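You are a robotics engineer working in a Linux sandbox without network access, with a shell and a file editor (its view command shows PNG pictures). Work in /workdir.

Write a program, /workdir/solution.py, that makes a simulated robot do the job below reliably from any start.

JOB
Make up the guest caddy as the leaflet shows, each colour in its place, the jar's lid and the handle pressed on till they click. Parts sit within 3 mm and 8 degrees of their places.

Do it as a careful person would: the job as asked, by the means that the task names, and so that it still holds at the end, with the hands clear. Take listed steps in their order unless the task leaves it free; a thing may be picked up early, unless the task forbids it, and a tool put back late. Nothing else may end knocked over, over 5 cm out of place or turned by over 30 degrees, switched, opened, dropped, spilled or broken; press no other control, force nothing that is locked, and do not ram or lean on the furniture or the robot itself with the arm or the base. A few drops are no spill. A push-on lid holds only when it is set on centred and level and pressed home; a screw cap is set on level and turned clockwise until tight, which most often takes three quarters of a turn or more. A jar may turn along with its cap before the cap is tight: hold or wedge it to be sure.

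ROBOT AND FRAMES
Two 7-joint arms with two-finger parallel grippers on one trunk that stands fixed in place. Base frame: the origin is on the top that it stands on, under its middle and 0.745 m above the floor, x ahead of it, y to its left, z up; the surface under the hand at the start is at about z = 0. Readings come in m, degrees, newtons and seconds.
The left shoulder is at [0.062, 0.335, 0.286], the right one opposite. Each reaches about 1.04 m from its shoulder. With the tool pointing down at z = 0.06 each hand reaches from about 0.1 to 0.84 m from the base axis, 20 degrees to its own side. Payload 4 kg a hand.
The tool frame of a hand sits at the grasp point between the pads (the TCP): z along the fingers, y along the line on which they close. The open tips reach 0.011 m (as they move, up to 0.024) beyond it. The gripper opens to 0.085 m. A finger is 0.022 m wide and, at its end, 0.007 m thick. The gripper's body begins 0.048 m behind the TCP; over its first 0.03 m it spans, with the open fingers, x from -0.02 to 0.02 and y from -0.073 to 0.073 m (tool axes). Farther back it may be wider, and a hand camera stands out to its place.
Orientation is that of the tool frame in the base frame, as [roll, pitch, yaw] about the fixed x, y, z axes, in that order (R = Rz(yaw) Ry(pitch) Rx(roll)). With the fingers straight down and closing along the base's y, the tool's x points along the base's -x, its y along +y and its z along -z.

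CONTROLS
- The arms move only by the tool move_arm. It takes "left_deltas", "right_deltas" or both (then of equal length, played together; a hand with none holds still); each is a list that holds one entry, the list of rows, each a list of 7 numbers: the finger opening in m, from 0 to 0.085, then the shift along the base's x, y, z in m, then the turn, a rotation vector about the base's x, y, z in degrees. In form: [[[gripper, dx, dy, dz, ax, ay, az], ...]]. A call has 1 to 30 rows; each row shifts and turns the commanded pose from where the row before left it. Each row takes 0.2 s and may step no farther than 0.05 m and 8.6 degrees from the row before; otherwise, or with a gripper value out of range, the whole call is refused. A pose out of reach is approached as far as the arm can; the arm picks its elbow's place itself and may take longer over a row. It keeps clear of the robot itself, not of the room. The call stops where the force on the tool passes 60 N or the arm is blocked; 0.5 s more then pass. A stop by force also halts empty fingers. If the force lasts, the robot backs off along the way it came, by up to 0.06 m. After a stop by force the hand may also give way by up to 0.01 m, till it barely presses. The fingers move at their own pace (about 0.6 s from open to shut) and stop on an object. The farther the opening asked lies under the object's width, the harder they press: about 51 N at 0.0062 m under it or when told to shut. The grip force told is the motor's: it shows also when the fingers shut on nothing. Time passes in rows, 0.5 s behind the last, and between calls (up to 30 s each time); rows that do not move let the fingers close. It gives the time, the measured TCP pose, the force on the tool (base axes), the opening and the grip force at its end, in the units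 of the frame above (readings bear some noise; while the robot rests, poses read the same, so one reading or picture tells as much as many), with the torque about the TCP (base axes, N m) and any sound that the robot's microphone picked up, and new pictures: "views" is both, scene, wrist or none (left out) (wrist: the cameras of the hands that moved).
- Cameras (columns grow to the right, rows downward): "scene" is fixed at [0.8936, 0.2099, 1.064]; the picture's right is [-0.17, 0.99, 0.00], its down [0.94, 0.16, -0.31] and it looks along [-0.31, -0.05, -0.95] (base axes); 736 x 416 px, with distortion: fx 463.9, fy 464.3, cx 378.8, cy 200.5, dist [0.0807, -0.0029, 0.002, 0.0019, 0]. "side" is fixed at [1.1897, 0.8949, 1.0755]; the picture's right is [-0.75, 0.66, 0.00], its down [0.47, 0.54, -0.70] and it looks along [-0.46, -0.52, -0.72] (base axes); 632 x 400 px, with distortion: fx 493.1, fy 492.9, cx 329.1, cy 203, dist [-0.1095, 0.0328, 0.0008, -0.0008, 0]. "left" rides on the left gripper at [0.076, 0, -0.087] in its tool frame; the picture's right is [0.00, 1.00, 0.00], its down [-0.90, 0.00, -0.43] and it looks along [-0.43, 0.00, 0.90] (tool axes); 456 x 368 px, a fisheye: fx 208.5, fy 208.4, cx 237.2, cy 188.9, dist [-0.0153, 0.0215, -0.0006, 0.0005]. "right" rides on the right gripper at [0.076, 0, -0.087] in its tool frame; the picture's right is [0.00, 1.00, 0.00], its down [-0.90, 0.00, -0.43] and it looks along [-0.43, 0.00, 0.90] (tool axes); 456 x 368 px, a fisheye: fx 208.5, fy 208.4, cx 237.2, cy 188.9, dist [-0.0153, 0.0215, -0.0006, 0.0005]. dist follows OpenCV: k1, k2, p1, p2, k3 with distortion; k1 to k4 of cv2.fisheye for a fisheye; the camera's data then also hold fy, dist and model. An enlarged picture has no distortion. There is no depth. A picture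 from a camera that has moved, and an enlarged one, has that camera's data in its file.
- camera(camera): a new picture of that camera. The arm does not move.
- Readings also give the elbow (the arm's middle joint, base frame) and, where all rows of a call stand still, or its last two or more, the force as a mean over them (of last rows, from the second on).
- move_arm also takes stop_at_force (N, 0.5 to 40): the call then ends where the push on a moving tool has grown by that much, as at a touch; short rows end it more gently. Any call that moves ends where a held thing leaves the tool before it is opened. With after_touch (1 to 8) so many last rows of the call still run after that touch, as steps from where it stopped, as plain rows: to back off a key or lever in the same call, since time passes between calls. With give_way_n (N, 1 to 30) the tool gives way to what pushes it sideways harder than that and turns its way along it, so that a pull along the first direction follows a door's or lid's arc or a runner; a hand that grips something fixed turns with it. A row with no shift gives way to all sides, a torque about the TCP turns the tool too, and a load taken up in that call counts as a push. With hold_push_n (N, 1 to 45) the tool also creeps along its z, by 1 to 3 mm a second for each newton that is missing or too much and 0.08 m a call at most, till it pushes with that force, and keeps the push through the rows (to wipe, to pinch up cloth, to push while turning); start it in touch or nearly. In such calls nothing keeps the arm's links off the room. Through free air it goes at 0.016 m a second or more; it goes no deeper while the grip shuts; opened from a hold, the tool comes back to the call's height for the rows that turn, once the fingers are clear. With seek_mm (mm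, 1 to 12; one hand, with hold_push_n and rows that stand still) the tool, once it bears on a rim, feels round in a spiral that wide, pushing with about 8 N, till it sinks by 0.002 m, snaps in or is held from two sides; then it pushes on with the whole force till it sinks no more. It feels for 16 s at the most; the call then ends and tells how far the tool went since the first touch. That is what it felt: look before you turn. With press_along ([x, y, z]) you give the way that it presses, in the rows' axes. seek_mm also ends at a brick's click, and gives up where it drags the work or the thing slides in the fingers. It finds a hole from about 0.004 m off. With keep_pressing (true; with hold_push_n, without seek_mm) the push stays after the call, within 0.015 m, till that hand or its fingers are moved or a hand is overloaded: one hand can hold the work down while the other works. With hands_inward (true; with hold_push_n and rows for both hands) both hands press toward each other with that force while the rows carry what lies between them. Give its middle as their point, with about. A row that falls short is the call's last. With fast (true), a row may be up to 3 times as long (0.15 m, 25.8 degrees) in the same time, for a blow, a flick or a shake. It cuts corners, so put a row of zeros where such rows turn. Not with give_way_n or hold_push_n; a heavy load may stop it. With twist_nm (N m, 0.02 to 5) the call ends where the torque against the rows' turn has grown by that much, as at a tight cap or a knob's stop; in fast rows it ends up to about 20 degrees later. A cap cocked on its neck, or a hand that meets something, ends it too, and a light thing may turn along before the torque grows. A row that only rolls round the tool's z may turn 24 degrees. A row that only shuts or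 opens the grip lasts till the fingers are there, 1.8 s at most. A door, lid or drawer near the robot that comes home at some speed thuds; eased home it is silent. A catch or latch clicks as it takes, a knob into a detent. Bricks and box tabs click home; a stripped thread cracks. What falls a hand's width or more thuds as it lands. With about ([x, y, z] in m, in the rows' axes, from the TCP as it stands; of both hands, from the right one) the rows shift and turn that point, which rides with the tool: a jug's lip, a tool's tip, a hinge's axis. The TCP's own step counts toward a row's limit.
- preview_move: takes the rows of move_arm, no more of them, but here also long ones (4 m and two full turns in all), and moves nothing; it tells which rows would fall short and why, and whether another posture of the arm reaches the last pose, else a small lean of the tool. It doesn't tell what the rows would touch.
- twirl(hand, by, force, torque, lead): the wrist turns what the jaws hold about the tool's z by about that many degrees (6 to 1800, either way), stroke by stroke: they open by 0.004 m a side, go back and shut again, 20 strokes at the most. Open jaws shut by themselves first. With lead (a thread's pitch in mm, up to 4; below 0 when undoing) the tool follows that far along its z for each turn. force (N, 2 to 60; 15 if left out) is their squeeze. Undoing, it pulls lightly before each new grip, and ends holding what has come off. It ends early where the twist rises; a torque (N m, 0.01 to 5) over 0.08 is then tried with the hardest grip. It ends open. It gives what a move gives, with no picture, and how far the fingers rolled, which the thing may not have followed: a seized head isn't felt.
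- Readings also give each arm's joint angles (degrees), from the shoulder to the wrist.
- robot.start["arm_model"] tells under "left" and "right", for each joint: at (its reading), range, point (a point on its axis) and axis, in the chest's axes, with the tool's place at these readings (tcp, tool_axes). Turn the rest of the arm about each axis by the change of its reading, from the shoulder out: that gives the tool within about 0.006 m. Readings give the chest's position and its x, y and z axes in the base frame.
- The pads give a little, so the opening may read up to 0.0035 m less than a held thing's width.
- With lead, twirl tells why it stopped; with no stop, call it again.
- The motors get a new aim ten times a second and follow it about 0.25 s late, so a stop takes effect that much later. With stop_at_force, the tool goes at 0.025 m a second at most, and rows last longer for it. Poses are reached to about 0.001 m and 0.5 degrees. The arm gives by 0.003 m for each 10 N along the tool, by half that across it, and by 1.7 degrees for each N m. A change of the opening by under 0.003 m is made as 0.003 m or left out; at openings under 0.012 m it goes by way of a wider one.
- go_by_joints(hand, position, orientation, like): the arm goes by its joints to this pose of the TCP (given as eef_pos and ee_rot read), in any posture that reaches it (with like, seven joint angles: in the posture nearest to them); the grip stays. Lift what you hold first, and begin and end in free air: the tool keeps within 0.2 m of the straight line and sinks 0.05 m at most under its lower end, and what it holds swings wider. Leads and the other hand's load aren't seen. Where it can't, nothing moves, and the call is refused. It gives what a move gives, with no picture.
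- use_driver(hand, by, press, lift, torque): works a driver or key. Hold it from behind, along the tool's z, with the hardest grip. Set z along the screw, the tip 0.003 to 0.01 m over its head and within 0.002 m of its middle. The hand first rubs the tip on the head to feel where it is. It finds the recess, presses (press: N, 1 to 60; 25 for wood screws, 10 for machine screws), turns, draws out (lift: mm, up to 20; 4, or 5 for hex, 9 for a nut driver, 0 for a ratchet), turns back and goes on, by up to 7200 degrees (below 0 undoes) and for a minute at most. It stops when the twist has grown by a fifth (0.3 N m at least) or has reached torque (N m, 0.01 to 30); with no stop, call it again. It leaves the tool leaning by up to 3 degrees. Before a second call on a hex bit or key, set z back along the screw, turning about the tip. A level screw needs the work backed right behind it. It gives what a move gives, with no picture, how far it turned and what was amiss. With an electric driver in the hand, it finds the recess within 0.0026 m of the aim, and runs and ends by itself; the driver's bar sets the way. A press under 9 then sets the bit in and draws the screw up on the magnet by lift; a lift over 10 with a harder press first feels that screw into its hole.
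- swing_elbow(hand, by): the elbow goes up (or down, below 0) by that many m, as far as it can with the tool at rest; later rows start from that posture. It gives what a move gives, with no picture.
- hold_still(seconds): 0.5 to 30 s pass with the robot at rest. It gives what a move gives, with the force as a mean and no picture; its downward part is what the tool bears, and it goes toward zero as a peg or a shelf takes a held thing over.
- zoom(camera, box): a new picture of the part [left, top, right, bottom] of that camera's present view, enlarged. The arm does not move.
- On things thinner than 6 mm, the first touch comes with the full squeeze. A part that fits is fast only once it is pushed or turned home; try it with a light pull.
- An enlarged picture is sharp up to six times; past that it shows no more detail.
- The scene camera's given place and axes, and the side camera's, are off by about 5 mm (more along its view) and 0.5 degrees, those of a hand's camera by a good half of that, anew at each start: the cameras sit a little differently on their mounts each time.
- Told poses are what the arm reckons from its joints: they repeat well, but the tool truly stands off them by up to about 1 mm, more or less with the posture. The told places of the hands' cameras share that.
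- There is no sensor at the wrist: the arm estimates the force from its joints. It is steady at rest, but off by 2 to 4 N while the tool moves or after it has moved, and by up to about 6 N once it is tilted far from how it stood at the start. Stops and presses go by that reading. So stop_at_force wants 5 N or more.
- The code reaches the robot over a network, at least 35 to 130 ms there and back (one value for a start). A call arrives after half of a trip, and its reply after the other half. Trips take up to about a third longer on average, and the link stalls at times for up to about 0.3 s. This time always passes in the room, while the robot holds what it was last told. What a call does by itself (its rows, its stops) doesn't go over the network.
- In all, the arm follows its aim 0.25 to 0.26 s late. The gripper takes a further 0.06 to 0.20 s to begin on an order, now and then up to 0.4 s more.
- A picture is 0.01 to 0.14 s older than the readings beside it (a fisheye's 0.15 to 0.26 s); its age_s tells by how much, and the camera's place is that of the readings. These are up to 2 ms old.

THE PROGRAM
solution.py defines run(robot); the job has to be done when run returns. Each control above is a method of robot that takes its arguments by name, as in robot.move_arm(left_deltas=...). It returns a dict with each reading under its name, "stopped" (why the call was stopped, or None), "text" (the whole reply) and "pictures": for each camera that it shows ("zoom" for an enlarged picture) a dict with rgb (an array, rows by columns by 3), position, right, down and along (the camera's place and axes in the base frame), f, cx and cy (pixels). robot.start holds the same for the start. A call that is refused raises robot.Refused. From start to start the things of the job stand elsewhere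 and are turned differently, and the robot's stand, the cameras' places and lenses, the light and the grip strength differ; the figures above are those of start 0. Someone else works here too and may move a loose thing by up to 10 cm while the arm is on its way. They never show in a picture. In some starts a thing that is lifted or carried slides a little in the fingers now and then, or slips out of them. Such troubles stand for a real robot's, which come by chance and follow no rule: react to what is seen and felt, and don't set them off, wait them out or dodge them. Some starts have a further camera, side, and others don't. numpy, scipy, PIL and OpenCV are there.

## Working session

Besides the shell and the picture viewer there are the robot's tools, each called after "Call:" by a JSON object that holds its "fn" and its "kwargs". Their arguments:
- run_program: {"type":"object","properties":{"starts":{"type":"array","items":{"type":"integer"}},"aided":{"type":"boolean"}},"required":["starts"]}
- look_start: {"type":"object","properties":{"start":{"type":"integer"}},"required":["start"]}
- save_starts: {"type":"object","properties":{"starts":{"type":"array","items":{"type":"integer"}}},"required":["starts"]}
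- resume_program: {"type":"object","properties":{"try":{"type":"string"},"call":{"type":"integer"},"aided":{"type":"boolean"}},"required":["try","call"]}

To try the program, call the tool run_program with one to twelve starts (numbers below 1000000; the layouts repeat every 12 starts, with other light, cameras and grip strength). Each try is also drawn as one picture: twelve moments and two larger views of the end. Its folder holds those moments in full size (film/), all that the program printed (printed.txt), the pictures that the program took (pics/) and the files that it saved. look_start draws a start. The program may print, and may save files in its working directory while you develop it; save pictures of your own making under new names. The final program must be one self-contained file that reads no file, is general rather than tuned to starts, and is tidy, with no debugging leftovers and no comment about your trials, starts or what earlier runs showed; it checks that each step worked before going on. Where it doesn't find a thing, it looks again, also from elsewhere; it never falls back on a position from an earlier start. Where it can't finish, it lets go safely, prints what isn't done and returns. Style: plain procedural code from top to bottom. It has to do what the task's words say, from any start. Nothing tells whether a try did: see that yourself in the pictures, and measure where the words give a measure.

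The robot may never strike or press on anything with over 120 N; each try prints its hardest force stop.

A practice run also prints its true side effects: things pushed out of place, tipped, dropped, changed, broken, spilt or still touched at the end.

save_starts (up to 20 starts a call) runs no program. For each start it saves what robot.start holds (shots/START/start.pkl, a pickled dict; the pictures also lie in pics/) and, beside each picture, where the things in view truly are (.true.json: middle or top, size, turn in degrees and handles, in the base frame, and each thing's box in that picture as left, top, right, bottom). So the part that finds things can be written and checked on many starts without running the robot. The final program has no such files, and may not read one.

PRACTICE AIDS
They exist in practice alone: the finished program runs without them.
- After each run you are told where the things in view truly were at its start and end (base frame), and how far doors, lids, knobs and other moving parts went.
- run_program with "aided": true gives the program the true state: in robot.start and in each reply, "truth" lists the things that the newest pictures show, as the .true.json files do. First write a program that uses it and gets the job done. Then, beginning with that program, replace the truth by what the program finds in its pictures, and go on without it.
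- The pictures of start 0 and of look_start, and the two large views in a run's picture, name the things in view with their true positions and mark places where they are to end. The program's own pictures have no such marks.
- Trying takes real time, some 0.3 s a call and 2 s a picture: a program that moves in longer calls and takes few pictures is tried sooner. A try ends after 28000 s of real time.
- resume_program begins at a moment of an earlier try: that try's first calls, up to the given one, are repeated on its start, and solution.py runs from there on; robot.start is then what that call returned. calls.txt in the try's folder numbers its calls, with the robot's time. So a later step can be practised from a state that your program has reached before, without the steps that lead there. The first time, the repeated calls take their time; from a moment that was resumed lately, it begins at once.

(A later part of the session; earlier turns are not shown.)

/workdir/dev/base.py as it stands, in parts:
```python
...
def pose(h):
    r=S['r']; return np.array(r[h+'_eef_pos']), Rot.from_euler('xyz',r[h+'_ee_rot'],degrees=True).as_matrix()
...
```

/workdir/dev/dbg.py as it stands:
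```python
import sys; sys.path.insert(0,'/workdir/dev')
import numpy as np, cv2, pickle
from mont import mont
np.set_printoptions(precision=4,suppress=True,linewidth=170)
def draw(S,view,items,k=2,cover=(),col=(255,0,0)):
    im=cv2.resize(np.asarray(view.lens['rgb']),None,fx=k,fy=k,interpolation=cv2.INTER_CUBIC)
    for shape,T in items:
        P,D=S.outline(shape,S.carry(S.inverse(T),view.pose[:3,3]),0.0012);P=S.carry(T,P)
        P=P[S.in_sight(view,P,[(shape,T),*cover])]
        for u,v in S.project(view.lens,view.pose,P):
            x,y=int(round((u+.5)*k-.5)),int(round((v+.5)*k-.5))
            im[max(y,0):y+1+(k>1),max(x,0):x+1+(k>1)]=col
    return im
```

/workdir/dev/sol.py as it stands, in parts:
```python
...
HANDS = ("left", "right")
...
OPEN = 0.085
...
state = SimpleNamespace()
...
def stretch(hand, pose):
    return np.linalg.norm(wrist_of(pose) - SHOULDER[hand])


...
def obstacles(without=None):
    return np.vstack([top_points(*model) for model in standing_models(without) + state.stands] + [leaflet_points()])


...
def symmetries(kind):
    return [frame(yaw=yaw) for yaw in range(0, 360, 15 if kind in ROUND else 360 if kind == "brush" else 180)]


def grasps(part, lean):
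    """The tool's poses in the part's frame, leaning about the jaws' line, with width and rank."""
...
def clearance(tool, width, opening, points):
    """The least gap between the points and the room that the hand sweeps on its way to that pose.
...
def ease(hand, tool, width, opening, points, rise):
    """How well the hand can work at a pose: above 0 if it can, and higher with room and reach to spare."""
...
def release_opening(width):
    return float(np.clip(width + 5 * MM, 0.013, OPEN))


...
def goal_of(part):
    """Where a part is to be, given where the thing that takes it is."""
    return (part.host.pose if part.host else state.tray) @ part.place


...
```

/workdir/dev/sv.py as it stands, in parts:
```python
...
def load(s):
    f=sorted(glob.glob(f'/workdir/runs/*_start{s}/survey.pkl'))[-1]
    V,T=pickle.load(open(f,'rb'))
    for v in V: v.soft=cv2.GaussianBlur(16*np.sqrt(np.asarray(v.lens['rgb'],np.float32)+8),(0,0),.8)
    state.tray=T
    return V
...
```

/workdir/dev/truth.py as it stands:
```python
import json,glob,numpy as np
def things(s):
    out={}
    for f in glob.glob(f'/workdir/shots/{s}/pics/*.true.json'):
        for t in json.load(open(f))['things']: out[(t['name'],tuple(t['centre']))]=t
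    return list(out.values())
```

```bash
cd /workdir && cat src/30_motion.py src/40_plan.py
```

```text
# ---------------------------------------------------------------- moving

def tool_pose(hand):
    pose = np.eye(4)
    pose[:3, :3] = Rotation.from_euler("xyz", state.now[hand + "_ee_rot"], degrees=True).as_matrix()
    pose[:3, 3] = state.now[hand + "_eef_pos"]
    return pose


def width_of(hand):
    return float(np.clip(state.now[hand + "_width"], 0, OPEN))


def step_between(start, end):
    return np.r_[end[:3, 3] - start[:3, 3], turn_between(start, end)]


def stepped(pose, step):
    """The pose shifted by step[:3] and turned in its place by step[3:] (degrees), in base axes."""
    pose = pose.copy()
    pose[:3, :3] = Rotation.from_rotvec(step[3:], degrees=True).as_matrix() @ pose[:3, :3]
    pose[:3, 3] += step[:3]
    return pose


def send(hand, steps, **options):
    """One call of the arm, with the opening that the hand was last given. Returns why it stopped."""
    rows = [[float(state.opening[hand]), *map(float, step)] for step in steps]
    state.now = state.now | state.robot.move_arm(**{hand + "_deltas": [rows]}, views="none", **options)
    return state.now["stopped"]


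def follow(hand, poses, stride=0.035, **options):
    """Moves the tool straight from pose to pose. Returns why it stopped, if it did."""
    path = [tool_pose(hand)]
    for pose in poses:
        start, step = path[-1], step_between(path[-1], pose)
        count = int(max(np.linalg.norm(step[:3]) / stride, np.linalg.norm(step[3:]) / 7)) + 1
        path += [stepped(start, step * k / count) for k in range(1, count + 1)]
    for first in range(1, len(path), 30):
        leg = [tool_pose(hand)] + path[first:first + 30]
        if send(hand, [step_between(a, b) for a, b in zip(leg, leg[1:])], **options):
            return state.now["stopped"]
    return None


def settle(hand, goal, within=0.25):
    """Brings the tool exactly to a pose in free air, to within so many mm.

    The arm skips steps under a millimetre or half a degree, so it goes out and comes back.
    """
    detour = np.array([3 * MM, 3 * MM, 4 * MM, 1.5, 1.5, 1.5])
    for _ in range(5):
        miss = step_between(tool_pose(hand), goal)
        if np.abs(miss[:3] * (1, 1, 0.5)).max() < within * MM and np.abs(miss[3:]).max() < within / 2:
            return
        start = tool_pose(hand)
        aside = stepped(goal, detour)
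        send(hand, [step_between(start, aside), step_between(aside, goal), np.zeros(6)])


def set_opening(hand, opening):
    state.opening[hand] = float(np.clip(opening, 0, OPEN))
    send(hand, np.zeros((2, 6)))


def wrist_of(pose):
    return carry(pose, (0, 0, -HAND_LENGTH))


def bearing(hand, point):
    return np.degrees(np.arctan2(*(point[:2] - SHOULDER[hand][:2])[::-1]))


def wrist_turn(hand, pose):
    """The tool's heading from the arm's line, from -360 to 0; the wrist's stop lies at both ends."""
    return (yaw_of(pose) - bearing(hand, wrist_of(pose))) % 360 - 360


def stretch(hand, pose):
    return np.linalg.norm(wrist_of(pose) - SHOULDER[hand])


def reaches(hand, pose):
    return 0.3 < stretch(hand, pose) < ARM_REACH and -335 < wrist_turn(hand, pose) < -25


def top_points(shape, pose, spacing=3 * MM):
    """Points all over the upward faces of a model."""
    found = []
    for piece in filter(extent, shape):
        middle, half = extent(piece)
        k = np.abs(pose[2, :3]).argmax()
        spans = [np.linspace(-h, h, int(2 * h / spacing) + 2) for h in half]
        spans[k] = half[k] * np.sign(pose[2, k])
        points = np.stack(np.meshgrid(*spans), -1).reshape(-1, 3)
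        if piece[0] in ("rod", "drum") and piece[4] == k:
            flat = np.arange(3) != k
            points[:, flat] *= piece[2] / np.maximum(np.linalg.norm(points[:, flat], axis=1), piece[2])[:, None]
        found.append(middle + points)
    return carry(pose, np.vstack(found))


def frame_points(shape):
    """Points along the edges of the boxes round a model's pieces."""
    boxes = [("box", *extent(piece)) for piece in shape if extent(piece)]
    return outline(boxes, None, 0.012)[0]


def leaflet_points():
    """The space behind the mat where the leaflet leans."""
    rise, y = np.meshgrid(np.linspace(0, 1, 60), np.linspace(-0.3, 0.3, 75))
    slope = np.stack([-0.157 - 0.11 * rise, y, 0.3 * rise - MAT_Z], -1).reshape(-1, 3)
    return carry(state.tray, np.vstack([slope - (back, 0, 0) for back in (0, 0.05, 0.1)]))


def standing_models(without=None):
    """Model and pose of the tray and of every part that has been found and is not in a hand."""
    parts = [p for p in state.parts if p.pose is not None and p is not without and not p.hand]
    return [(SHAPES["tray"], state.tray)] + [(SHAPES[p.kind], p.pose) for p in parts]


def obstacles(without=None):
    return np.vstack([top_points(*model) for model in standing_models(without) + state.stands] + [leaflet_points()])


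def load_of(hand):
    return next((part for part in state.parts if part.hand == hand), None)


def route(hand, goal, grounds):
    """Poses from here to the goal, high enough for the hand and its load to clear the ground."""
    start, load = tool_pose(hand), load_of(hand)
    body = frame_points(gripper_shape(state.opening[hand]))
    if load:
        body = np.vstack([body, carry(load.in_hand, frame_points(SHAPES[load.kind]))])
    roll = state.now[hand + "_joint angles"][6]
    turn, told_turn = wrist_turn(hand, start), -180 - roll if hand == "left" else roll - 180
    turn += 360 * round((told_turn - turn) / 360)
    spin = bearing(hand, wrist_of(goal)) + wrist_turn(hand, goal) - bearing(hand, wrist_of(start)) - turn
    rest = step_between(stepped(start, np.r_[0, 0, 0, 0, 0, spin]), goal)
    count = int(max(np.linalg.norm(rest[:2]) / 0.025, abs(spin) / 6, np.linalg.norm(rest[3:]) / 4)) + 2
    poses = [stepped(stepped(stepped(start, np.r_[0, 0, 0, 0, 0, spin]), rest * share),
                     np.r_[0, 0, 0, 0, 0, spin * (share - 1)]) for share in np.linspace(0, 1, count)]
    heights = []
    for pose in poses:
        points = carry(pose, body)
        cells = np.clip((points[:, :2] / 0.005 + 250).astype(int), 0, 499)
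        heights.append(pose[2, 3] + (grounds[cells[:, 0], cells[:, 1]] - points[:, 2]).max() + 0.015)
    heights[0], heights[-1] = max(heights[0], start[2, 3]), max(heights[-1], goal[2, 3])
    heights = np.minimum(np.maximum.accumulate(heights), np.maximum.accumulate(heights[::-1])[::-1])
    return [raised(pose, height - pose[2, 3]) for pose, height in zip(poses, heights)] + [goal]


def ground_map():
    """Heights of all that stands on the table, in cells of 5 mm, spread by a safe margin."""
    grounds = np.full((500, 500), state.least_height, np.float32)
    points = obstacles()
    cells = np.clip((points[:, :2] / 0.005 + 250).astype(int), 0, 499)
    np.maximum.at(grounds, tuple(cells.T), points[:, 2])
    return cv2.dilate(grounds, cv2.getStructuringElement(cv2.MORPH_ELLIPSE, (11, 11)))


def travel(hand, goal):
    """Goes to the goal over all that is in the way. Returns why it stopped, if it did."""
    return follow(hand, route(hand, goal, ground_map()))


def parking_pose(hand):
    side = np.sign(SHOULDER[hand][1])
    return pointing_down(0.38, side * 0.6, 0.36, side * 40 - 90)


def viewing_pose(hand, point, height, turn):
    """A pose from which the hand's camera sees the point, with the wrist turned that far."""
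    pose = pointing_down(*point[:2], height, bearing(hand, point) + turn)
    pose = pose @ frame(-0.03)
    away = pose[:2, 3] - SHOULDER[hand][:2]
    limit = np.sqrt((ARM_REACH - 0.003) ** 2 - (height + HAND_LENGTH - SHOULDER[hand][2]) ** 2)
    pose[:2, 3] = SHOULDER[hand][:2] + away * np.clip(np.linalg.norm(away), 0.3, limit) / np.linalg.norm(away)
    return pose


# ---------------------------------------------------------------- truing the cameras on the tray

def true_hand_camera(hand):
    """Finds how the camera sits on the hand, and the tray's place, from looks at four headings."""
    shape = SHAPES["tray"]
    marks = np.array([(x, y, 0.03) for x in (-0.07, 0, 0.07) for y in (-0.13, 0, 0.13)])
    views = []
    for turn, along in ((-45, 0.05), (-135, -0.05), (-225, 0.05), (-315, -0.05)):
        travel(hand, viewing_pose(hand, carry(state.tray, (0, along, 0)), 0.21, turn))
        send(hand, np.zeros((2, 6)))
        views.append(look_at(hand, box_round(shape, state.tray, 0.012)))
    for doubt in ((14, 14, 6, 1, 1, 2), (4, 4, 3, 0.6, 0.6, 0.8), (2, 2, 2, 0.5, 0.5, 0.5)):
        fits = [(view, *fit(shape, state.tray, [view], doubt)) for view in views]
        sights = [(view, project(view.lens, view.pose, carry(pose, marks))) for view, pose, support in fits if support > 0.6]
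        if len(sights) < 3:
            return False

        def misses(guess):
            points = carry(state.tray @ frame(guess[6], guess[7], 0, guess[8]), marks)
            pixels = [project(view.lens, view.told @ twist(guess[:6]), points) - seen for view, seen in sights]
            return np.r_[np.ravel(pixels), guess[:3] / (5 * MM), guess[3:6] / (0.5 * DEG)]

        guess = least_squares(misses, np.zeros(9), loss="soft_l1", f_scale=0.5).x
        state.mount[hand], state.tray = twist(guess[:6]), state.tray @ frame(guess[6], guess[7], 0, guess[8])
        for view in views:
            view.pose = view.told @ state.mount[hand]
    for view in views:
        note_mat_colour(view)
    return True


def see_tray(camera):
    """The tray's pose as a fixed camera sees it, and how well the model fits."""
    shape = SHAPES["tray"]
    view = look_at(camera, box_round(shape, state.tray, 0.03))
    return (*fit(shape, state.tray, [view], (28, 28, 12, 1, 1, 5)), view)


def true_fixed_camera(camera):
    seen, support, view = see_tray(camera)
    if support > 0.6:
        view.pose = state.tray @ inverse(seen) @ view.pose
        state.mount[camera] = inverse(view.told) @ view.pose
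        note_mat_colour(view)
    return support > 0.6


# ---------------------------------------------------------------- choosing a grasp

# Ways to take a part, the better first: the heading of the jaws in the part's frame (0 closes
# along its y), the width between them, and where the finger tips' middle lies: y and z (mm).
GRIPS = {
    "long divider": [(90, 6, 0, 13)],
    "short divider": [(90, 6, -19, 13), (90, 6, 19, 13)],
    "bottle block": [(90, 58, 0, 35.2), (0, 82, 0, 35.2)],
    "brush block": [(90, 58, 0, 35.2), (0, 57, 0, 35.2)],
    "dish": [(0, 82, 0, 35.2), (90, 58, 0, 35.2)],
    "bottle": [(90, 27, 0, 47), (90, 22, 0, 68)],
    "brush": [(0, 9.2, 0, 106)],
    "jar": [(90, 55, 0, 36), (90, 55, 0, 45)],
    "lid": [(90, 55, 0, 2.5)],
    "soap": [(90, 40, 0, 9.5), (0, 62, 0, 9.5)],
    "carton": [(90, 55, 0, 50), (90, 55, 0, 57), (0, 40, 0, 55)],
    "handle": [(90, 18, 0, 115)],
}


def symmetries(kind):
    return [frame(yaw=yaw) for yaw in range(0, 360, 15 if kind in ROUND else 360 if kind == "brush" else 180)]


def grasps(part, lean):
    """The tool's poses in the part's frame, leaning about the jaws' line, with width and rank."""
    spins = symmetries(part.kind) if part.kind in ROUND else [np.eye(4), frame(yaw=180)]
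    for rank, (heading, width, y, z) in enumerate(GRIPS[part.kind]):
        for spin in spins:
            tips = frame(0, y * MM, z * MM, heading) @ spin @ turned(1, 180 + lean)
            yield tips @ frame(z=-tip_of(width * MM)), width * MM, rank


def clearance(tool, width, opening, points):
    """The least gap between the points and the room that the hand sweeps on its way to that pose.

    A gap under the hand counts fourfold, as the way down is watched by force.
    """
    local = carry(inverse(tool), points[np.linalg.norm(points[:, :2] - tool[:2, 3], axis=1) < 0.13 + 0.3 * np.hypot(*tool[:2, 2])])
    local[:, 2] -= tip_of(width) - tip_of(opening)
    least = 0.01
    for _, middle, half in gripper_shape(opening):
        gap = np.abs(local - middle) - half
        gap[:, 2] = 4 * (local[:, 2] - middle[2] - half[2])
        corners = carry(tool, middle + CORNERS * half)
        least = min(least, gap.max(1).min(initial=1), 4 * (corners[:, 2].min() - ground_under(corners[0])))
    return least


def ease(hand, tool, width, opening, points, rise):
    """How well the hand can work at a pose: above 0 if it can, and higher with room and reach to spare."""
    if tool[2, 2] > -0.6 or abs(tool[2, 1]) > 0.3 or not (reaches(hand, tool) and reaches(hand, raised(tool, rise))):
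        return -1.0
    gap = clearance(tool, width, opening, points) / MM
    if gap < 0.3:
        return gap - 1.3
    strain = max(0, stretch(hand, tool) - 0.6) * 10 + max(0, abs(wrist_turn(hand, tool) + 180) - 110) / 60
    return 3 + min(gap, 5) - strain - abs(wrist_turn(hand, tool) + 180) / 1000


def release_opening(width):
    return float(np.clip(width + 5 * MM, 0.013, OPEN))


def best_plan(part, pose, goals, leans, hands=HANDS):
    """The best way to take a part at pose and to put it at one of the goals, or None."""
    points, best, known = obstacles(part), None, {}

    def remembered(hand, tool, width, opening):
        key = (hand, opening, *np.rint(tool[:3].ravel() * 5000).astype(int))
        if key not in known:
            known[key] = ease(hand, tool, width, opening, points, 0.06)
        return known[key]

    for hand in hands:
        for grasp, width, rank in [way for lean in leans for way in grasps(part, lean)]:
            taking, opening = max((remembered(hand, pose @ grasp, width, min(OPEN, width + play)) + 150 * play,
                                   min(OPEN, width + play)) for play in (6 * MM, 13 * MM))
            if remembered(hand, pose @ grasp, width, opening) < 0:
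                continue
            for goal in goals:
                putting = remembered(hand, goal @ grasp, width, release_opening(width))
                merit = min(taking, putting + 2) + 0.3 * (taking + putting) - rank + (hand == state.working) / 2
                if putting > 0 and (not best or merit > best.merit):
                    best = SimpleNamespace(merit=merit, hand=hand, grasp=grasp, width=width, opening=opening, goal=goal)
    return best


def goal_of(part):
    """Where a part is to be, given where the thing that takes it is."""
    return (part.host.pose if part.host else state.tray) @ part.place


def direct_plan(part, pose):
    return best_plan(part, pose, [goal_of(part) @ turn for turn in symmetries(part.kind)], [0])


def free_spots(part):
    """Places on the mat with room round them, the best first."""
    x, y = np.meshgrid(np.arange(-0.1, 0.11, 0.02), np.arange(-0.36, 0.37, 0.02))
    spots = carry(state.tray, np.stack([x, y, 0 * x], -1).reshape(-1, 3))
    room = cKDTree(obstacles(part)[:, :2]).query(spots[:, :2])[0] - np.hypot(*bounds(SHAPES[part.kind])[1][:2])
    merit = np.minimum(room, 0.04) - 0.03 * np.linalg.norm(spots - state.tray[:3, 3], axis=1)
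    outside = (np.abs(x.ravel()) > 0.08) | (np.abs(y.ravel()) > 0.14)
    return [spots[k] for k in np.argsort(-merit) if room[k] > 0.008 and outside[k]]


def ferry_plan(part):
    """A way to stand the part upright on a free spot from which a hand can take it to its place."""
    upright = tilt_of(part.pose) < 20
    for leans in ([0], [-15, 15], [-30, 30]) if upright else ([-45, 45],):
        takers = [hand for hand in HANDS if any(reaches(hand, part.pose @ way[0]) for lean in leans
                                                for way in grasps(part, lean))]
        tried = []
        for spot_ in free_spots(part) if takers else []:
            if len(tried) > 25 or any(np.linalg.norm(spot_ - other) < 0.035 for other in tried):
                continue
            tried.append(spot_)
            for yaw in (0,) if part.kind in ROUND else (0, 90, 45, 135):
                rest = frame(*spot_, yaw_of(state.tray) + yaw)
                plan = best_plan(part, part.pose, [rest @ turn for turn in symmetries(part.kind)], leans, takers)
                onward = plan and plan.merit > 6 and direct_plan(part, rest)
                if onward:
                    return plan
    return None
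```

```bash
cd /workdir && cat src/50_job.py; cat dev/w_log.py; cat dev/mk.sh dev/build.py
```

```text
# ---------------------------------------------------------------- taking and putting

# How far the jaws are told to close under a part's width (mm); cartons and soap bear less.
SQUEEZE = {"carton": 2, "soap": 2, "bottle": 3.5}
# How far above its place a part's underside is when it is just clear of what takes it (mm).
ENTRY = {"long divider": 26, "short divider": 34, "bottle block": 34, "brush block": 34, "dish": 34, "bottle": 44,
         "brush": 44, "jar": 44, "lid": 8, "soap": 8, "carton": 70, "handle": 28}


def top_of(part):
    return top_points(SHAPES[part.kind], part.pose, 0.02)[:, 2].max()


def lower(hand, depth, force=7.0):
    """Goes straight down, slowly at both ends, till that deep or till it meets that force."""
    count = max(1, min(round(depth / (2.2 * MM)), 26))
    steps = np.zeros((count, 6))
    steps[:, 2] = -min(depth / count, 2.2 * MM)
    steps[8:-4, 2] += -(depth + steps[:, 2].sum()) / max(1, count - 12)
    return send(hand, steps, stop_at_force=force)


def rise(hand, height):
    count = int(height / 0.008) + 1
    return send(hand, np.tile([0, 0, height / count, 0, 0, 0], (count, 1)))


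def use(hand):
    """Makes this the working hand and gets the other one out of its way."""
    if state.working not in (None, hand):
        travel(state.working, parking_pose(state.working))
    state.working = hand


def patch_round(pose, radius):
    middle = carry(inverse(state.tray), pose[:3, 3])[:2]
    return middle - radius, middle + radius


def look_closely(hand, part, doubt):
    """Measures a standing part with the hand's camera. Returns whether it is about where it was thought."""
    view = look_at(hand, box_round(SHAPES[part.kind], part.pose, 0.012))
    pose, mark = judge(part, part.pose, [view], doubt)
    if mark > 0.6:
        part.pose = pose
    return mark > 0.6


def find_again(part):
    """Looks for a part that is not where it was: nearby first, then all over, from one camera after another."""
    hand = state.working
    if part.pose is not None and hand:
        patch = patch_round(part.pose, 0.13)
        travel(hand, viewing_pose(hand, part.pose[:3, 3], 0.22, wrist_turn(hand, tool_pose(hand))))
        send(hand, np.zeros((2, 6)))
        part.pose = search(part, [look(hand)], *patch)
    if part.pose is None:
        use(None)
        part.pose = search(part, far_views(*TABLE), *TABLE)
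    return part.pose is not None


def holds(hand, part):
    return abs(width_of(hand) - part.width + 1.5 * MM) < 3 * MM and state.now[hand + "_finger_force"] > 3


def take(part, plan):
    """Measures the part from close by, grips it and lifts it. Returns whether the hand has it."""
    hand = plan.hand
    use(hand)
    planned = part.pose @ plan.grasp
    over = top_of(part) - carry(planned, (0, 0, tip_of(plan.width)))[2]
    state.opening[hand] = plan.opening
    travel(hand, raised(planned, over + 0.035))
    send(hand, np.zeros((2, 6)))
    if not look_closely(hand, part, (6, 6, 3, 1.5, 1.5, 25 if part.kind == "brush" else 4)):
        find_again(part)
        return False
    grasp = part.pose @ plan.grasp
    if np.abs(step_between(planned, grasp) / (4 * MM, 4 * MM, 4 * MM, 4, 4, 4)).max() > 1:
        return False
    follow(hand, [raised(grasp, over + 0.008)])
    settle(hand, raised(grasp, over + 0.008), 0.4)
    if lower(hand, tool_pose(hand)[2, 3] - grasp[2, 3]):
        rise(hand, over + 0.02)
        return False
    set_opening(hand, plan.width - SQUEEZE.get(part.kind, 7) * MM)
    part.width, part.in_hand = plan.width, inverse(tool_pose(hand)) @ part.pose
    part.in_hand[1, 3] = inverse(plan.grasp)[1, 3]
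    if not holds(hand, part):
        set_opening(hand, plan.opening)
        rise(hand, over + 0.02)
        return False
    part.hand = hand
    rise(hand, 0.04)
    return still_held(part)


def still_held(part):
    """Whether the hand still has the part; if not, it is taken to lie under the hand."""
    hand = part.hand
    if not holds(hand, part):
        part.pose, part.hand = tool_pose(hand) @ part.in_hand, None
        find_again(part)
    return part.hand is not None


def measure_in_hand(part):
    """Measures how the part sits between the pads. Returns whether it was seen there."""
    hand, shape = part.hand, SHAPES[part.kind]
    tool = tool_pose(hand)
    view = look_at(hand, box_round(shape, tool @ part.in_hand, 0.012))
    for doubt in ((3, 0.6, 3, 0.8, 3, 0.8), (12, 1, 20, 2, 25, 2)):
        pose, support = fit(shape, tool @ part.in_hand, [view], doubt, tool, models_near(tool, part))
        if support > 0.65:
            part.in_hand = inverse(tool) @ pose
            return True
    return False


def measure_host(part):
    """Measures the tray, or the part that takes this one, with the camera of the hand that brings it."""
    hand, host = part.hand, part.host
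    shape, pose = (SHAPES[host.kind], host.pose) if host else (SHAPES["tray"], state.tray)
    cover = [model for model in standing_models(host) if model[0] is not shape or host]
    cover.append((SHAPES[part.kind], tool_pose(hand) @ part.in_hand))
    view = look_at(hand, box_round(shape, pose, 0.004))
    pose, support = fit(shape, pose, [view], (2.5, 2.5, 1.5, 0.3, 0.3, 1.5 if host else 0.7), cover=cover)
    if support > 0.6 and host:
        host.pose = pose
    elif support > 0.6:
        state.tray = pose


def let_go(part):
    hand = part.hand
    part.pose, part.hand = tool_pose(hand) @ part.in_hand, None
    set_opening(hand, release_opening(part.width))
    rise(hand, top_of(part) - carry(tool_pose(hand), (0, 0, tip_of(part.width)))[2] + 0.03)
    send(hand, np.zeros((2, 6)))
    return look_closely(hand, part, (3, 3, 4, 2, 2, 3))


def set_down(part, goal):
    """Stands the held part on a free spot."""
    hand = part.hand
    travel(hand, raised(goal @ inverse(part.in_hand), 0.03))
    if not still_held(part):
        return
    measure_in_hand(part)
    tool = goal @ inverse(part.in_hand)
    follow(hand, [raised(tool, 0.015)])
    settle(hand, raised(tool, 0.015), 0.8)
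    lower(hand, 0.0165, 5)
    let_go(part) or find_again(part)


def put_in(part, goal):
    """Brings the held part over its place, lines it up by sight and lowers it in."""
    hand, entry = part.hand, ENTRY[part.kind] * MM
    turn = inverse(goal_of(part)) @ goal
    travel(hand, raised(goal @ inverse(part.in_hand), entry + 0.012))
    for attempt in range(4):
        send(hand, np.zeros((2, 6)))
        if not still_held(part):
            return
        measure_in_hand(part)
        measure_host(part)
        tool = goal_of(part) @ turn @ inverse(part.in_hand)
        settle(hand, raised(tool, entry + 0.008))
        stop = lower(hand, tool_pose(hand)[2, 3] - tool[2, 3] + 1.0 * MM)
        short = tool_pose(hand)[2, 3] - tool[2, 3]
        note('put', part.name, 'stop', stop, 'short', short / MM, 'off', step_between(tool, tool_pose(hand)) / (MM, MM, MM, 1, 1, 1), state.now[hand + '_force'])
        if short < 3 * MM:
            break
        rise(hand, entry + 0.012 - short)
    else:
        raise Stuck("does not go in")
    let_go(part) or find_again(part)


def in_place(part):
    if part.pose is None:
        return False
    middle = frame(*bounds(SHAPES[part.kind])[0])
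    misses = [step_between(goal_of(part) @ turn @ middle, part.pose @ middle) for turn in symmetries(part.kind)]
    return any(np.abs(miss[:3]).max() < 2.6 * MM and np.linalg.norm(miss[3:]) < (9 if part.kind in ROUND else 6)
               for miss in misses)


class Stuck(Exception):
    """The job cannot go on."""


def do_step(part):
    for _ in range(12):
        if in_place(part):
            return
        if part.pose is None and not find_again(part):
            raise Stuck("not found")
        direct = direct_plan(part, part.pose)
        plan = direct or ferry_plan(part)
        if not plan:
            raise Stuck("no way to take it")
        note('plan', part.name, bool(direct), plan.hand, plan.width, plan.opening, plan.merit)
        if take(part, plan):
            (put_in if direct else set_down)(part, plan.goal)
    if not in_place(part):
        raise Stuck("not in its place")


# ---------------------------------------------------------------- the job

def list_parts():
    """The parts in the leaflet's order, each with its place in the tray or in the part that takes it."""
    parts = {}
    for name, kind, colour, host, x, y, z, yaw in (
            ("long divider", "long divider", "pine", None, 0, 0, FLOOR, 0),
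            ("left short divider", "short divider", "pine", None, 0, -33.2, FLOOR, 90),
            ("right short divider", "short divider", "pine", None, 0, 33.2, FLOOR, 90),
            ("left bottle block", "bottle block", "brown", None, -33.75, -79, FLOOR, 0),
            ("right bottle block", "bottle block", "brown", None, -33.75, 79, FLOOR, 0),
            ("toothbrush block", "brush block", "slate", None, -33.75, 0, FLOOR, 0),
            ("soap dish", "dish", "white", None, 33.75, -79, FLOOR, 0),
            ("green bottle", "bottle", "green", "left bottle block", 0, -19.75, 0, 0),
            ("yellow bottle", "bottle", "yellow", "left bottle block", 0, 19.75, 0, 0),
            ("blue bottle", "bottle", "blue", "right bottle block", 0, -19.75, 0, 0),
            ("pink bottle", "bottle", "pink", "right bottle block", 0, 19.75, 0, 0),
            ("teal toothbrush", "brush", "teal", "toothbrush block", 0, -15, 0, 0),
            ("red toothbrush", "brush", "red", "toothbrush block", 0, 15, 0, 0),
            ("jar", "jar", "speckled", None, 33.75, 0, FLOOR, 0),
            ("soap", "soap", "lavender", "soap dish", 0, 0, 36, 0),
            ("jar's lid", "lid", "bamboo", "jar", 0, 0, 50.5, 0),
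            ("orange carton", "carton", "orange", None, 33.75, 58, FLOOR, 0),
            ("white carton", "carton", "white", None, 33.75, 100, FLOOR, 0),
            ("handle", "handle", "bamboo", None, 0, 0, 8, 0)):
        parts[name] = SimpleNamespace(name=name, kind=kind, colour=colour, host=parts.get(host), pose=None, hand=None,
                                      place=frame(x * MM, y * MM, z * MM, yaw))
    return list(parts.values())


def begin(robot):
    state.robot, state.now, state.working = robot, dict(robot.start), None
    state.opening = {hand: OPEN for hand in HANDS}
    state.mount = {camera: np.eye(4) for camera in robot.start["pictures"]}
    state.seat = {hand: inverse(tool_pose(hand)) @ told_pose(robot.start["pictures"][hand]) for hand in HANDS}
    state.mat_tints, state.stands, state.least_height = {}, [], 0.16
    state.parts = list_parts()


def survey():
    """Parks the hands, finds the tray, trues the cameras on it and finds the parts."""
    for hand in HANDS:
        start, park = tool_pose(hand), parking_pose(hand)
        park[:3, :3] = start[:3, :3]
        follow(hand, [raised(start, max(0, park[2, 3] - start[2, 3])), park])
    state.tray = spot_tray(look("scene"))[0]
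    seen = see_tray("scene")[0]
    state.tray = frame(*seen[:2, 3], MAT_Z, yaw_of(seen))
    for hand in HANDS[::-1]:
        use(hand)
        if not true_hand_camera(hand):
            raise Stuck("the tray was not found")
    use(None)
    true_fixed_camera("scene")
    views = far_views(*TABLE)
    for part in state.parts[-1:] + state.parts[:-1]:
        part.pose = search(part, views, *TABLE)
        note('found', part.name, part.pose is not None and (inverse(state.tray) @ part.pose)[:3, 3] / MM)
    for kind in ("short divider", "bottle block"):
        first, second = [part for part in state.parts if part.kind == kind]
        if second.pose is not None and (inverse(state.tray) @ (first.pose - second.pose))[1, 3] > 0:
            first.pose, second.pose = second.pose, first.pose
    state.least_height = MAT_Z + 0.035


def run(robot):
    begin(robot)
    try:
        survey()
        for part in state.parts:
            do_step(part)
    except Stuck as trouble:
        print("Not done:", trouble)
    use(None)
import sys, os, pickle, time, traceback
sys.path.insert(0, '/workdir/dev')
import dbg
cv2.setNumThreads(1)
np.set_printoptions(precision=2, suppress=True, linewidth=200)
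_S = SimpleNamespace(calls=0, pics=0, f=None, t0=time.time(), part='')
def note(*a):
    if _S.f is None: _S.f = open('log.txt', 'w')
    print(f'[{_S.calls}]', *[round(float(x), 4) if isinstance(x, (float, np.floating)) else x for x in a], file=_S.f, flush=True)
_KNOWN = ('time', 'left', 'right', 'chest')
class _Proxy:
    def __init__(s, r): s.r = r; s.start = r.start; s.Refused = r.Refused
    def __getattr__(s, n):
        def call(**k):
            o = getattr(s.r, n)(**k); _S.calls += 1
            if n not in ('zoom', 'camera', 'preview_move'):
                extra = [l for l in o['text'].split('\n') if not l.startswith(_KNOWN)]
                if extra: note('  !', n, extra)
                for h in HANDS:
                    if hasattr(state, 'tray'):
                        e = np.array(o[h + '_elbow']); p = np.eye(4); p[:3, :3] = Rotation.from_euler('xyz', o[h + '_ee_rot'], degrees=True).as_matrix(); p[:3, 3] = o[h + '_eef_pos']
                        t = np.linspace(0, 1, 15)[:, None]; pts = np.vstack([SHOULDER[h] + t * (e - SHOULDER[h]), e + t * (wrist_of(p) - e)])
                        d = cKDTree(leaflet_points()[:3600]).query(pts)[0].min()
                        if d < .075: note('  arm near leaflet', h, d, o[h + '_joint angles'])
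            return o
        return call
_fit = fit
def fit(shape, pose, views, doubt, axes=None, cover=()):
    T, s = _fit(shape, pose, views, doubt, axes, cover)
    if len(views) == 1 and sys._getframe(2).f_code.co_name != 'search':
        name = [k for k, v in SHAPES.items() if v is shape] or ['?']
        who = sys._getframe(1).f_code.co_name
        who = sys._getframe(3).f_code.co_name if who == 'judge' else who
        os.makedirs('fits', exist_ok=True); _S.pics += 1
        me = SimpleNamespace(outline=outline, carry=carry, inverse=inverse, in_sight=in_sight, project=project)
        cv2.imwrite(f'fits/{_S.pics:03d}.jpg', dbg.draw(me, views[0], [(shape, T)], 1, cover)[:, :, ::-1])
        v = views[0]; pickle.dump((name[0], pose, {**vars(v), 'soft': None, 'lens': {**v.lens, 'rgb': cv2.imencode('.png', np.asarray(v.lens['rgb']))[1]}}, doubt, axes, cover, T), open(f'fits/{_S.pics:03d}.pkl', 'wb'))
        d = step_between(np.eye(4), inverse(axes) @ T @ inverse(pose) @ axes) if axes is not None else step_between(inverse(state.tray) @ pose, inverse(state.tray) @ T)
        note('   fit', _S.pics, who, name[0], round(s, 2), d / (MM, MM, MM, 1, 1, 1))
    return T, s
_step = do_step
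def do_step(part):
    pickle.dump({k: v for k, v in vars(state).items() if k not in ('robot', 'now')}, open(f'state_{state.parts.index(part):02d}_call{_S.calls}.pkl', 'wb'))
    if state.parts.index(part) >= STOP: raise Stuck('stop')
    note('STEP', part.name, 't', state.now['time'], 'real', round(time.time() - _S.t0))
    _step(part)
    note('DONE', part.name, step_between(part.place, inverse(part.host.pose if part.host else state.tray) @ part.pose) / (MM, MM, MM, 1, 1, 1))
STOP = 99
RESUME = None
_run = run
def run(robot):
    global survey
    if RESUME:
        saved = pickle.load(open(RESUME, 'rb'))
        first = pickle.load(open(os.path.dirname(RESUME) + '/first.pkl', 'rb'))
        now = dict(robot.start); p = _Proxy(robot); p.start = first
        def survey():
            vars(state).update(saved); state.now = first | now
    else:
        p = _Proxy(robot); pickle.dump(dict(robot.start), open('first.pkl', 'wb'))
    try: _run(p)
    except Exception:
        note(traceback.format_exc()); raise
    finally: note('END real', round(time.time() - _S.t0))
#!/bin/bash
# mk.sh [python statements appended]
cd /workdir; python3 dev/build.py log; for a in "$@"; do echo "$a" >> solution.py; done; python3 -m pyflakes solution.py 2>/dev/null | grep -v redefinition | head; python3 -c "import ast;ast.parse(open('solution.py').read())"
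import glob,sys
def source(): return ''.join(open(f).read() for f in sorted(glob.glob('/workdir/src/*.py'))).rstrip('\n')+'\n'
if __name__=='__main__':
    s=source()
    open('/workdir/dev/sol.py','w').write(s)
    for w in sys.argv[1:]: s+='\n\n'+open(f'/workdir/dev/w_{w}.py').read()
    open('/workdir/solution.py','w').write(s)
```

```bash
cd /workdir && cat runs/010_start0/log.txt | cut -c1-220 | tail -80; ls runs/010_start0; head -20 runs/010_start0/calls.txt; cat dev/t_plan.py dev/sv.py
```

```text
[31]    fit 20 true_hand_camera tray 0.89 [-0.07 -0.13 -0.11  0.02 -0.02  0.02]
[31]    fit 21 true_hand_camera tray 0.94 [-0.1   0.2  -0.06  0.02  0.02 -0.01]
[31]    fit 22 true_hand_camera tray 0.96 [ 0.   -0.25 -0.15 -0.01  0.02  0.  ]
[31]    fit 23 true_hand_camera tray 0.91 [ 0.08  0.13 -0.09  0.01  0.01  0.  ]
[31]    fit 24 true_hand_camera tray 0.9 [-0.04 -0.09 -0.13  0.01 -0.01  0.02]
[31]    fit 25 true_hand_camera tray 0.94 [-0.09  0.2  -0.08  0.02  0.02 -0.01]
[34]    fit 26 see_tray tray 0.96 [ -4.86   9.82 -13.33   0.18  -0.18   0.31]
[37] found handle [-122.37   -0.03   -0.44]
[37] found long divider [124.28  -0.11  -0.  ]
[37] found left short divider [ 60.9  256.43  -0.2 ]
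[37] found right short divider [  60.87 -256.15   -0.16]
[37] found left bottle block [-107.88 -205.68   -0.14]
[37] found right bottle block [-108.24  206.21   -0.13]
[37] found toothbrush block [-107.82 -306.05   -0.16]
[37] found soap dish [ 123.14 -321.29   -0.68]
[37] found green bottle [  17.54 -405.91   -0.34]
[37] found yellow bottle [144.5  344.93  -0.24]
[37] found blue bottle [  99.92 -390.85   -0.31]
[37] found pink bottle [ -52.98 -399.82   -0.22]
[37] found teal toothbrush [-119.09  345.6     0.09]
[37] found red toothbrush [-69.02 393.95   0.09]
[37] found jar [-23.33 277.4    0.12]
[37] found soap [ 121.69 -240.64   -0.04]
[37] found jar's lid [148.79 251.09  -0.05]
[37] found orange carton [-108.24  293.9     0.05]
[37] found white carton [-22.68 197.06  -0.11]
[37] STEP long divider t 84.7 real 109
[37] plan long divider True left 0.006 0.019 14.8877
[41]    fit 27 take long divider 1.0 [-1.51 -0.28 -0.26  0.1  -0.03  0.02]
[51]    fit 28 measure_in_hand long divider 0.98 [ 0.31 -0.26  0.17  0.03  0.11 -0.06]
[52]    fit 29 measure_host tray 0.92 [ 0.02 -0.09  0.39  0.02  0.01  0.01]
[58]   ! move_arm ["stopped in row 16 (left hand): the force on the tool changed by as much as was asked; the commanded pose now lies on the row's line, as far along as the tool got"]
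[58] put long divider stop stopped in row 16 (left hand): the force on the tool changed by as much as was asked; the commanded pose now lies on the row's line, as far along as the tool got short 1.1793 off [ 0.15 -0.05  
[62]    fit 30 let_go long divider 0.99 [-0.24  0.34 -0.17  0.2   0.33 -0.11]
[62] DONE long divider [-0.17  0.19  1.01  0.06  0.46  0.08]
[62] STEP left short divider t 157.6 real 180
[62] plan left short divider True left 0.006 0.019 14.007
[65]    fit 31 take short divider 1.0 [-1.02  0.69  0.06 -0.05  0.57  0.01]
[77]    fit 32 measure_in_hand short divider 1.0 [ 0.34  0.34 -0.03 -0.34  0.28  0.33]
[78]    fit 33 measure_host tray 0.89 [ 0.14  0.46  0.47  0.04 -0.    0.02]
[84]   ! move_arm ["stopped in row 20 (left hand): the force on the tool changed by as much as was asked; the commanded pose now lies on the row's line, as far along as the tool got"]
[84] put left short divider stop stopped in row 20 (left hand): the force on the tool changed by as much as was asked; the commanded pose now lies on the row's line, as far along as the tool got short 0.8855 off [ 0.4  -
[88]    fit 34 let_go short divider 1.0 [ 0.22  0.2   0.11 -0.47 -0.12  0.02]
[88] DONE left short divider [ 0.79 -0.15  1.08 -0.34 -0.36  0.34]
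[88] STEP right short divider t 197.0 real 231
[88] plan right short divider True left 0.006 0.019 15.7298
[91]    fit 35 take short divider 1.0 [-1.06 -0.9   0.06  0.09  0.2  -0.08]
[98]    fit 36 measure_in_hand short divider 1.0 [ 0.59  0.31 -0.21 -0.25  0.1   0.25]
[99]    fit 37 measure_host tray 0.91 [-0.11 -0.4  -0.3   0.01 -0.   -0.  ]
[103]   ! move_arm ["stopped in row 20 (left hand): the force on the tool changed by as much as was asked; the commanded pose now lies on the row's line, as far along as the tool got"]
[103] put right short divider stop stopped in row 20 (left hand): the force on the tool changed by as much as was asked; the commanded pose now lies on the row's line, as far along as the tool got short 1.0405 off [ 0.08
[107]    fit 38 let_go short divider 1.0 [ 0.09 -0.28  0.2  -0.28 -0.1   0.25]
[107] DONE right short divider [   0.16   -0.38    1.24    0.15   -0.63 -179.75]
[107] STEP left bottle block t 228.3 real 272
[107] plan left bottle block True left 0.058 0.071 11.6419
[110]    fit 39 take bottle block 0.86 [ 0.27  0.29 -0.85  0.21  0.11 -0.11]
[119]    fit 40 measure_in_hand bottle block 0.79 [-0.07 -0.25 -0.44  0.09 -0.09  0.14]
[120]    fit 41 measure_host tray 0.93 [ 0.24  0.88  0.28  0.01 -0.01  0.08]
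[126] put left bottle block stop None short 0.6325 off [ 0.21 -0.25  0.63 -0.09  0.02 -0.36] [1.9, -0.5, 0.3]
[130]    fit 42 let_go bottle block 0.79 [-0.    0.26 -0.43  0.21  0.04 -0.03]
[130] DONE left bottle block [ 0.18 -0.08  0.2   0.13  0.06 -0.4 ]
[130] STEP right bottle block t 263.7 real 318
[130] plan right bottle block True left 0.058 0.071 12.9272
[134]    fit 43 take bottle block 0.88 [-0.03 -1.34 -1.04 -0.08  0.02  0.45]
[147]    fit 44 measure_in_hand bottle block 0.79 [-0.74 -0.13 -0.33  0.01 -0.29  0.08]
[148]    fit 45 measure_host tray 0.91 [-0.17 -0.66 -0.52  0.01  0.01 -0.04]
[154]   ! move_arm ["stopped in row 19 (left hand): the force on the tool changed by as much as was asked; the commanded pose now lies on the row's line, as far along as the tool got"]
[154] put right bottle block stop stopped in row 19 (left hand): the force on the tool changed by as much as was asked; the commanded pose now lies on the row's line, as far along as the tool got short 0.3992 off [ 0.64 
[158]    fit 46 let_go bottle block 0.78 [ 0.32 -0.28  0.15  0.08  0.04 -0.04]
[158] DONE right bottle block [  0.91   0.11   0.55   0.15  -0.39 179.59]
[158] STEP toothbrush block t 311.9 real 387
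[158] plan toothbrush block True left 0.058 0.071 10.2392
[161]    fit 47 take brush block 0.9 [ 0.25  0.62 -0.56  0.19  0.03  0.06]
[171]    fit 48 measure_in_hand brush block 0.87 [ 0.6  -0.48  0.11  0.32 -0.48 -0.02]
[172]    fit 49 measure_host tray 0.91 [ 0.16  0.23  0.05  0.01 -0.   -0.  ]
[178] put toothbrush block stop None short 1.0056 off [ 0.72 -0.11  1.01 -0.24  0.   -0.08] [-0.2, -0.1, 3.8]
[182]    fit 50 let_go brush block 0.84 [ 0.15  0.68 -0.21  1.    0.02  0.1 ]
[182] DONE toothbrush block [0.86 0.34 0.8  0.75 0.02 0.02]
[182] STEP soap dish t 349.0 real 439
[184] END real 469
calls.txt
film
film.png
first.pkl
fits
log.txt
pics
printed.txt
solution.py
state_00_call37.pkl
state_01_call62.pkl
state_02_call88.pkl
state_03_call107.pkl
state_04_call130.pkl
state_05_call158.pkl
state_06_call182.pkl
1 2.0 s move_arm
2 9.9 s move_arm
3 10.0 s camera
4 10.5 s zoom
5 18.1 s move_arm
6 20.4 s move_arm
7 21.4 s move_arm
8 21.5 s zoom
9 26.5 s move_arm
10 27.6 s move_arm
11 27.8 s zoom
12 31.8 s move_arm
13 32.9 s move_arm
14 33.0 s zoom
15 37.2 s move_arm
16 38.3 s move_arm
17 38.4 s zoom
18 46.6 s move_arm
19 48.7 s move_arm
20 53.8 s move_arm
from sv import *
import sys
cv2.setNumThreads(1)
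for s in map(int,sys.argv[1:]):
    V=setup(s); views=[v for v in V if v.camera=='scene'][1:4]; state.parts=list_parts(); state.stands=[]; state.working=None; t0=time.time()
    try: poses=pickle.load(open(f'poses{s}.pkl','rb'))
    except Exception:
        for p in state.parts[-1:]+state.parts[:-1]: p.pose=search(p,views,*TABLE)
        for kind in ("short divider", "bottle block"):
            first, second = [part for part in state.parts if part.kind == kind]
            if second.pose is not None and (inverse(state.tray) @ (first.pose - second.pose))[1, 3] > 0: first.pose, second.pose = second.pose, first.pose
        poses=[p.pose for p in state.parts]; pickle.dump(poses,open(f'poses{s}.pkl','wb'))
        TT=truth(s)
        for p in state.parts:
            d=[np.linalg.norm((p.pose-T)[:3,3])*1e3 for a,b,T in TT if (a,b)==(p.kind,p.colour)] if p.pose is not None else [999]
            if d and min(d)>5: print('  off',p.name,min(d))
    for p,q in zip(state.parts,poses): p.pose=q
    print('start',s,round(time.time()-t0),end=': '); t0=time.time()
    for p in state.parts:
        a=direct_plan(p,p.pose)
        if not a:
            f=ferry_plan(p)
            if f: print(f'[{f.hand[0]} lean{np.degrees(np.arccos(-f.grasp[2,2])):.0f} {f.merit:.1f} {np.round((inverse(state.tray)@f.goal)[:2,3]*1e3)}]',end=''); a=direct_plan(p,f.goal)
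        print(p.name[:3]+p.name[-2:],f'{a.hand[0]}{a.width*1e3:.0f}:{a.merit:.0f}' if a else 'NONE',end=' ')
        if a: state.working=a.hand
        p.pose=goal_of(p)
    print(round(time.time()-t0),flush=True)
from sol import *
import sol,pickle,glob,time
from dbg import *
from truth import things
def load(s):
    f=sorted(glob.glob(f'/workdir/runs/*_start{s}/survey.pkl'))[-1]
    V,T=pickle.load(open(f,'rb'))
    for v in V: v.soft=cv2.GaussianBlur(16*np.sqrt(np.asarray(v.lens['rgb'],np.float32)+8),(0,0),.8)
    state.tray=T
    return V
SS=[0,1,2,3,4,5,6,7,8,9,11]
NAME={'long divider':('long divider','pine'),'short divider':('short divider','pine'),'bottle block':('bottle block','brown'),'toothbrush block':('brush block','slate'),'soap dish':('dish','white'),'lavender soap':('soap','lavender'),'travel shampoo bottle':('bottle','green'),'travel conditioner bottle':('bottle','yellow'),'travel body wash bottle':('bottle','blue'),'travel lotion bottle':('bottle','pink'),'travel toothbrush':('brush','teal'),'bath cap carton':('carton','orange'),'nail kit carton':('carton','white')}
def truth(s):
    out=[]
    for t in things(s):
        k,c=NAME[t['name']]; P=frame(*t['centre'][:2],t['foot_top_z'][0],t['yaw']-90)
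        if k=='brush' and carry(inverse(state.tray),P[:3,3])[1]>.37: c='red'
        out.append((k,c,P))
    return out
def setup(s):
    V=load(s); state.parts=[]; state.mat_tints={}
    for v in V: note_mat_colour(v)
    return V
KINDS=[('handle','bamboo'),('long divider','pine'),('short divider','pine'),('short divider','pine'),('bottle block','brown'),('bottle block','brown'),('brush block','slate'),('dish','white'),('soap','lavender'),('bottle','green'),('bottle','yellow'),('bottle','blue'),('bottle','pink'),('brush','teal'),('brush','red'),('carton','orange'),('carton','white'),('jar','speckled'),('lid','bamboo')]
```

View /workdir/runs/010_start0/film.png

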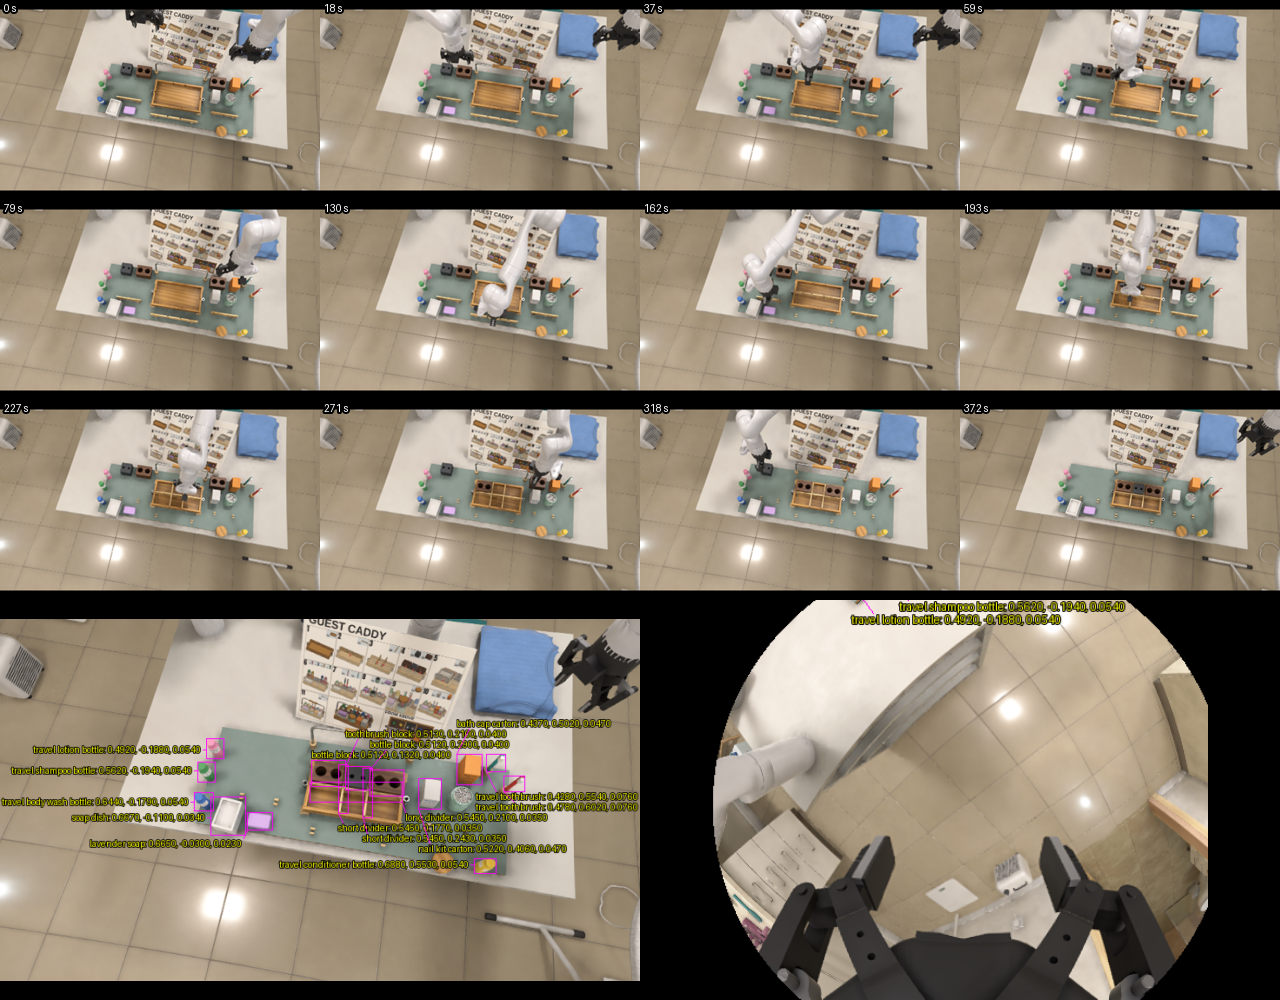

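```bash
cd /workdir && cat runs/010_start0/printed.txt; tail -5 runs/010_start0/calls.txt; wc -l runs/010_start0/calls.txt; ls runs/010_start0/film; ls runs
```

```text
Not done: no way to take it
180 347.9 s move_arm
181 349.0 s move_arm
182 349.1 s zoom
183 368.7 s move_arm
184 371.9 s move_arm
184 runs/010_start0/calls.txt
00_0s.png
01_18s.png
02_37s.png
03_59s.png
04_79s.png
05_130s.png
06_162s.png
07_193s.png
08_227s.png
09_271s.png
10_318s.png
11_372s.png
002_start0
004_start10
005_start10
006_start0
007_start0
008_start0
008_start2
009_start1
009_start11
009_start2
009_start3
009_start4
009_start5
009_start6
009_start7
009_start8
009_start9
010_start0
```

```bash
cd /workdir/dev && python3 build.py >/dev/null; cat > t_dish.py <<'E'
from sol import *
import pickle
np.set_printoptions(precision=2,suppress=True,linewidth=200)
vars(state).update(pickle.load(open('/workdir/runs/010_start0/state_06_call182.pkl','rb')))
p=state.parts[6]
pts=obstacles(p)
for h in HANDS:
  for g,w,r in grasps(p,0):
    print(h,w,'take',[round(ease(h,p.pose@g,w,min(OPEN,w+pl),pts,.06),2) for pl in (.006,.013)],round(stretch(h,p.pose@g),3),'put',[round(ease(h,goal_of(p)@t@g,w,release_opening(w),pts,.06),2) for t in symmetries('dish')],round(stretch(h,goal_of(p)@g),3), clearance(goal_of(p)@g,w,release_opening(w),pts))
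E
python3 t_dish.py
```

```text
left 0.082 take [-1.0, -1.0] 0.757 put [-1.0, np.float64(-3.53)] 0.563 -0.0022258547021644683
left 0.082 take [-1.0, -1.0] 0.757 put [np.float64(-3.53), -1.0] 0.563 -0.002225854702164496
left 0.058 take [-1.0, -1.0] 0.758 put [np.float64(-2.05), np.float64(-2.05)] 0.564 -0.000748407924737373
left 0.058 take [-1.0, -1.0] 0.758 put [np.float64(-2.05), np.float64(-2.05)] 0.564 -0.000748407924737484
right 0.082 take [np.float64(7.28), np.float64(7.28)] 0.651 put [-1.0, -1.0] 0.701 -0.0022258547021644683
right 0.082 take [np.float64(7.43), np.float64(7.43)] 0.651 put [-1.0, -1.0] 0.701 -0.002225854702164496
right 0.058 take [np.float64(-4.64), np.float64(-7.54)] 0.652 put [-1.0, -1.0] 0.702 -0.000748407924737373
right 0.058 take [np.float64(-4.64), np.float64(-7.54)] 0.652 put [-1.0, -1.0] 0.702 -0.000748407924737484
```

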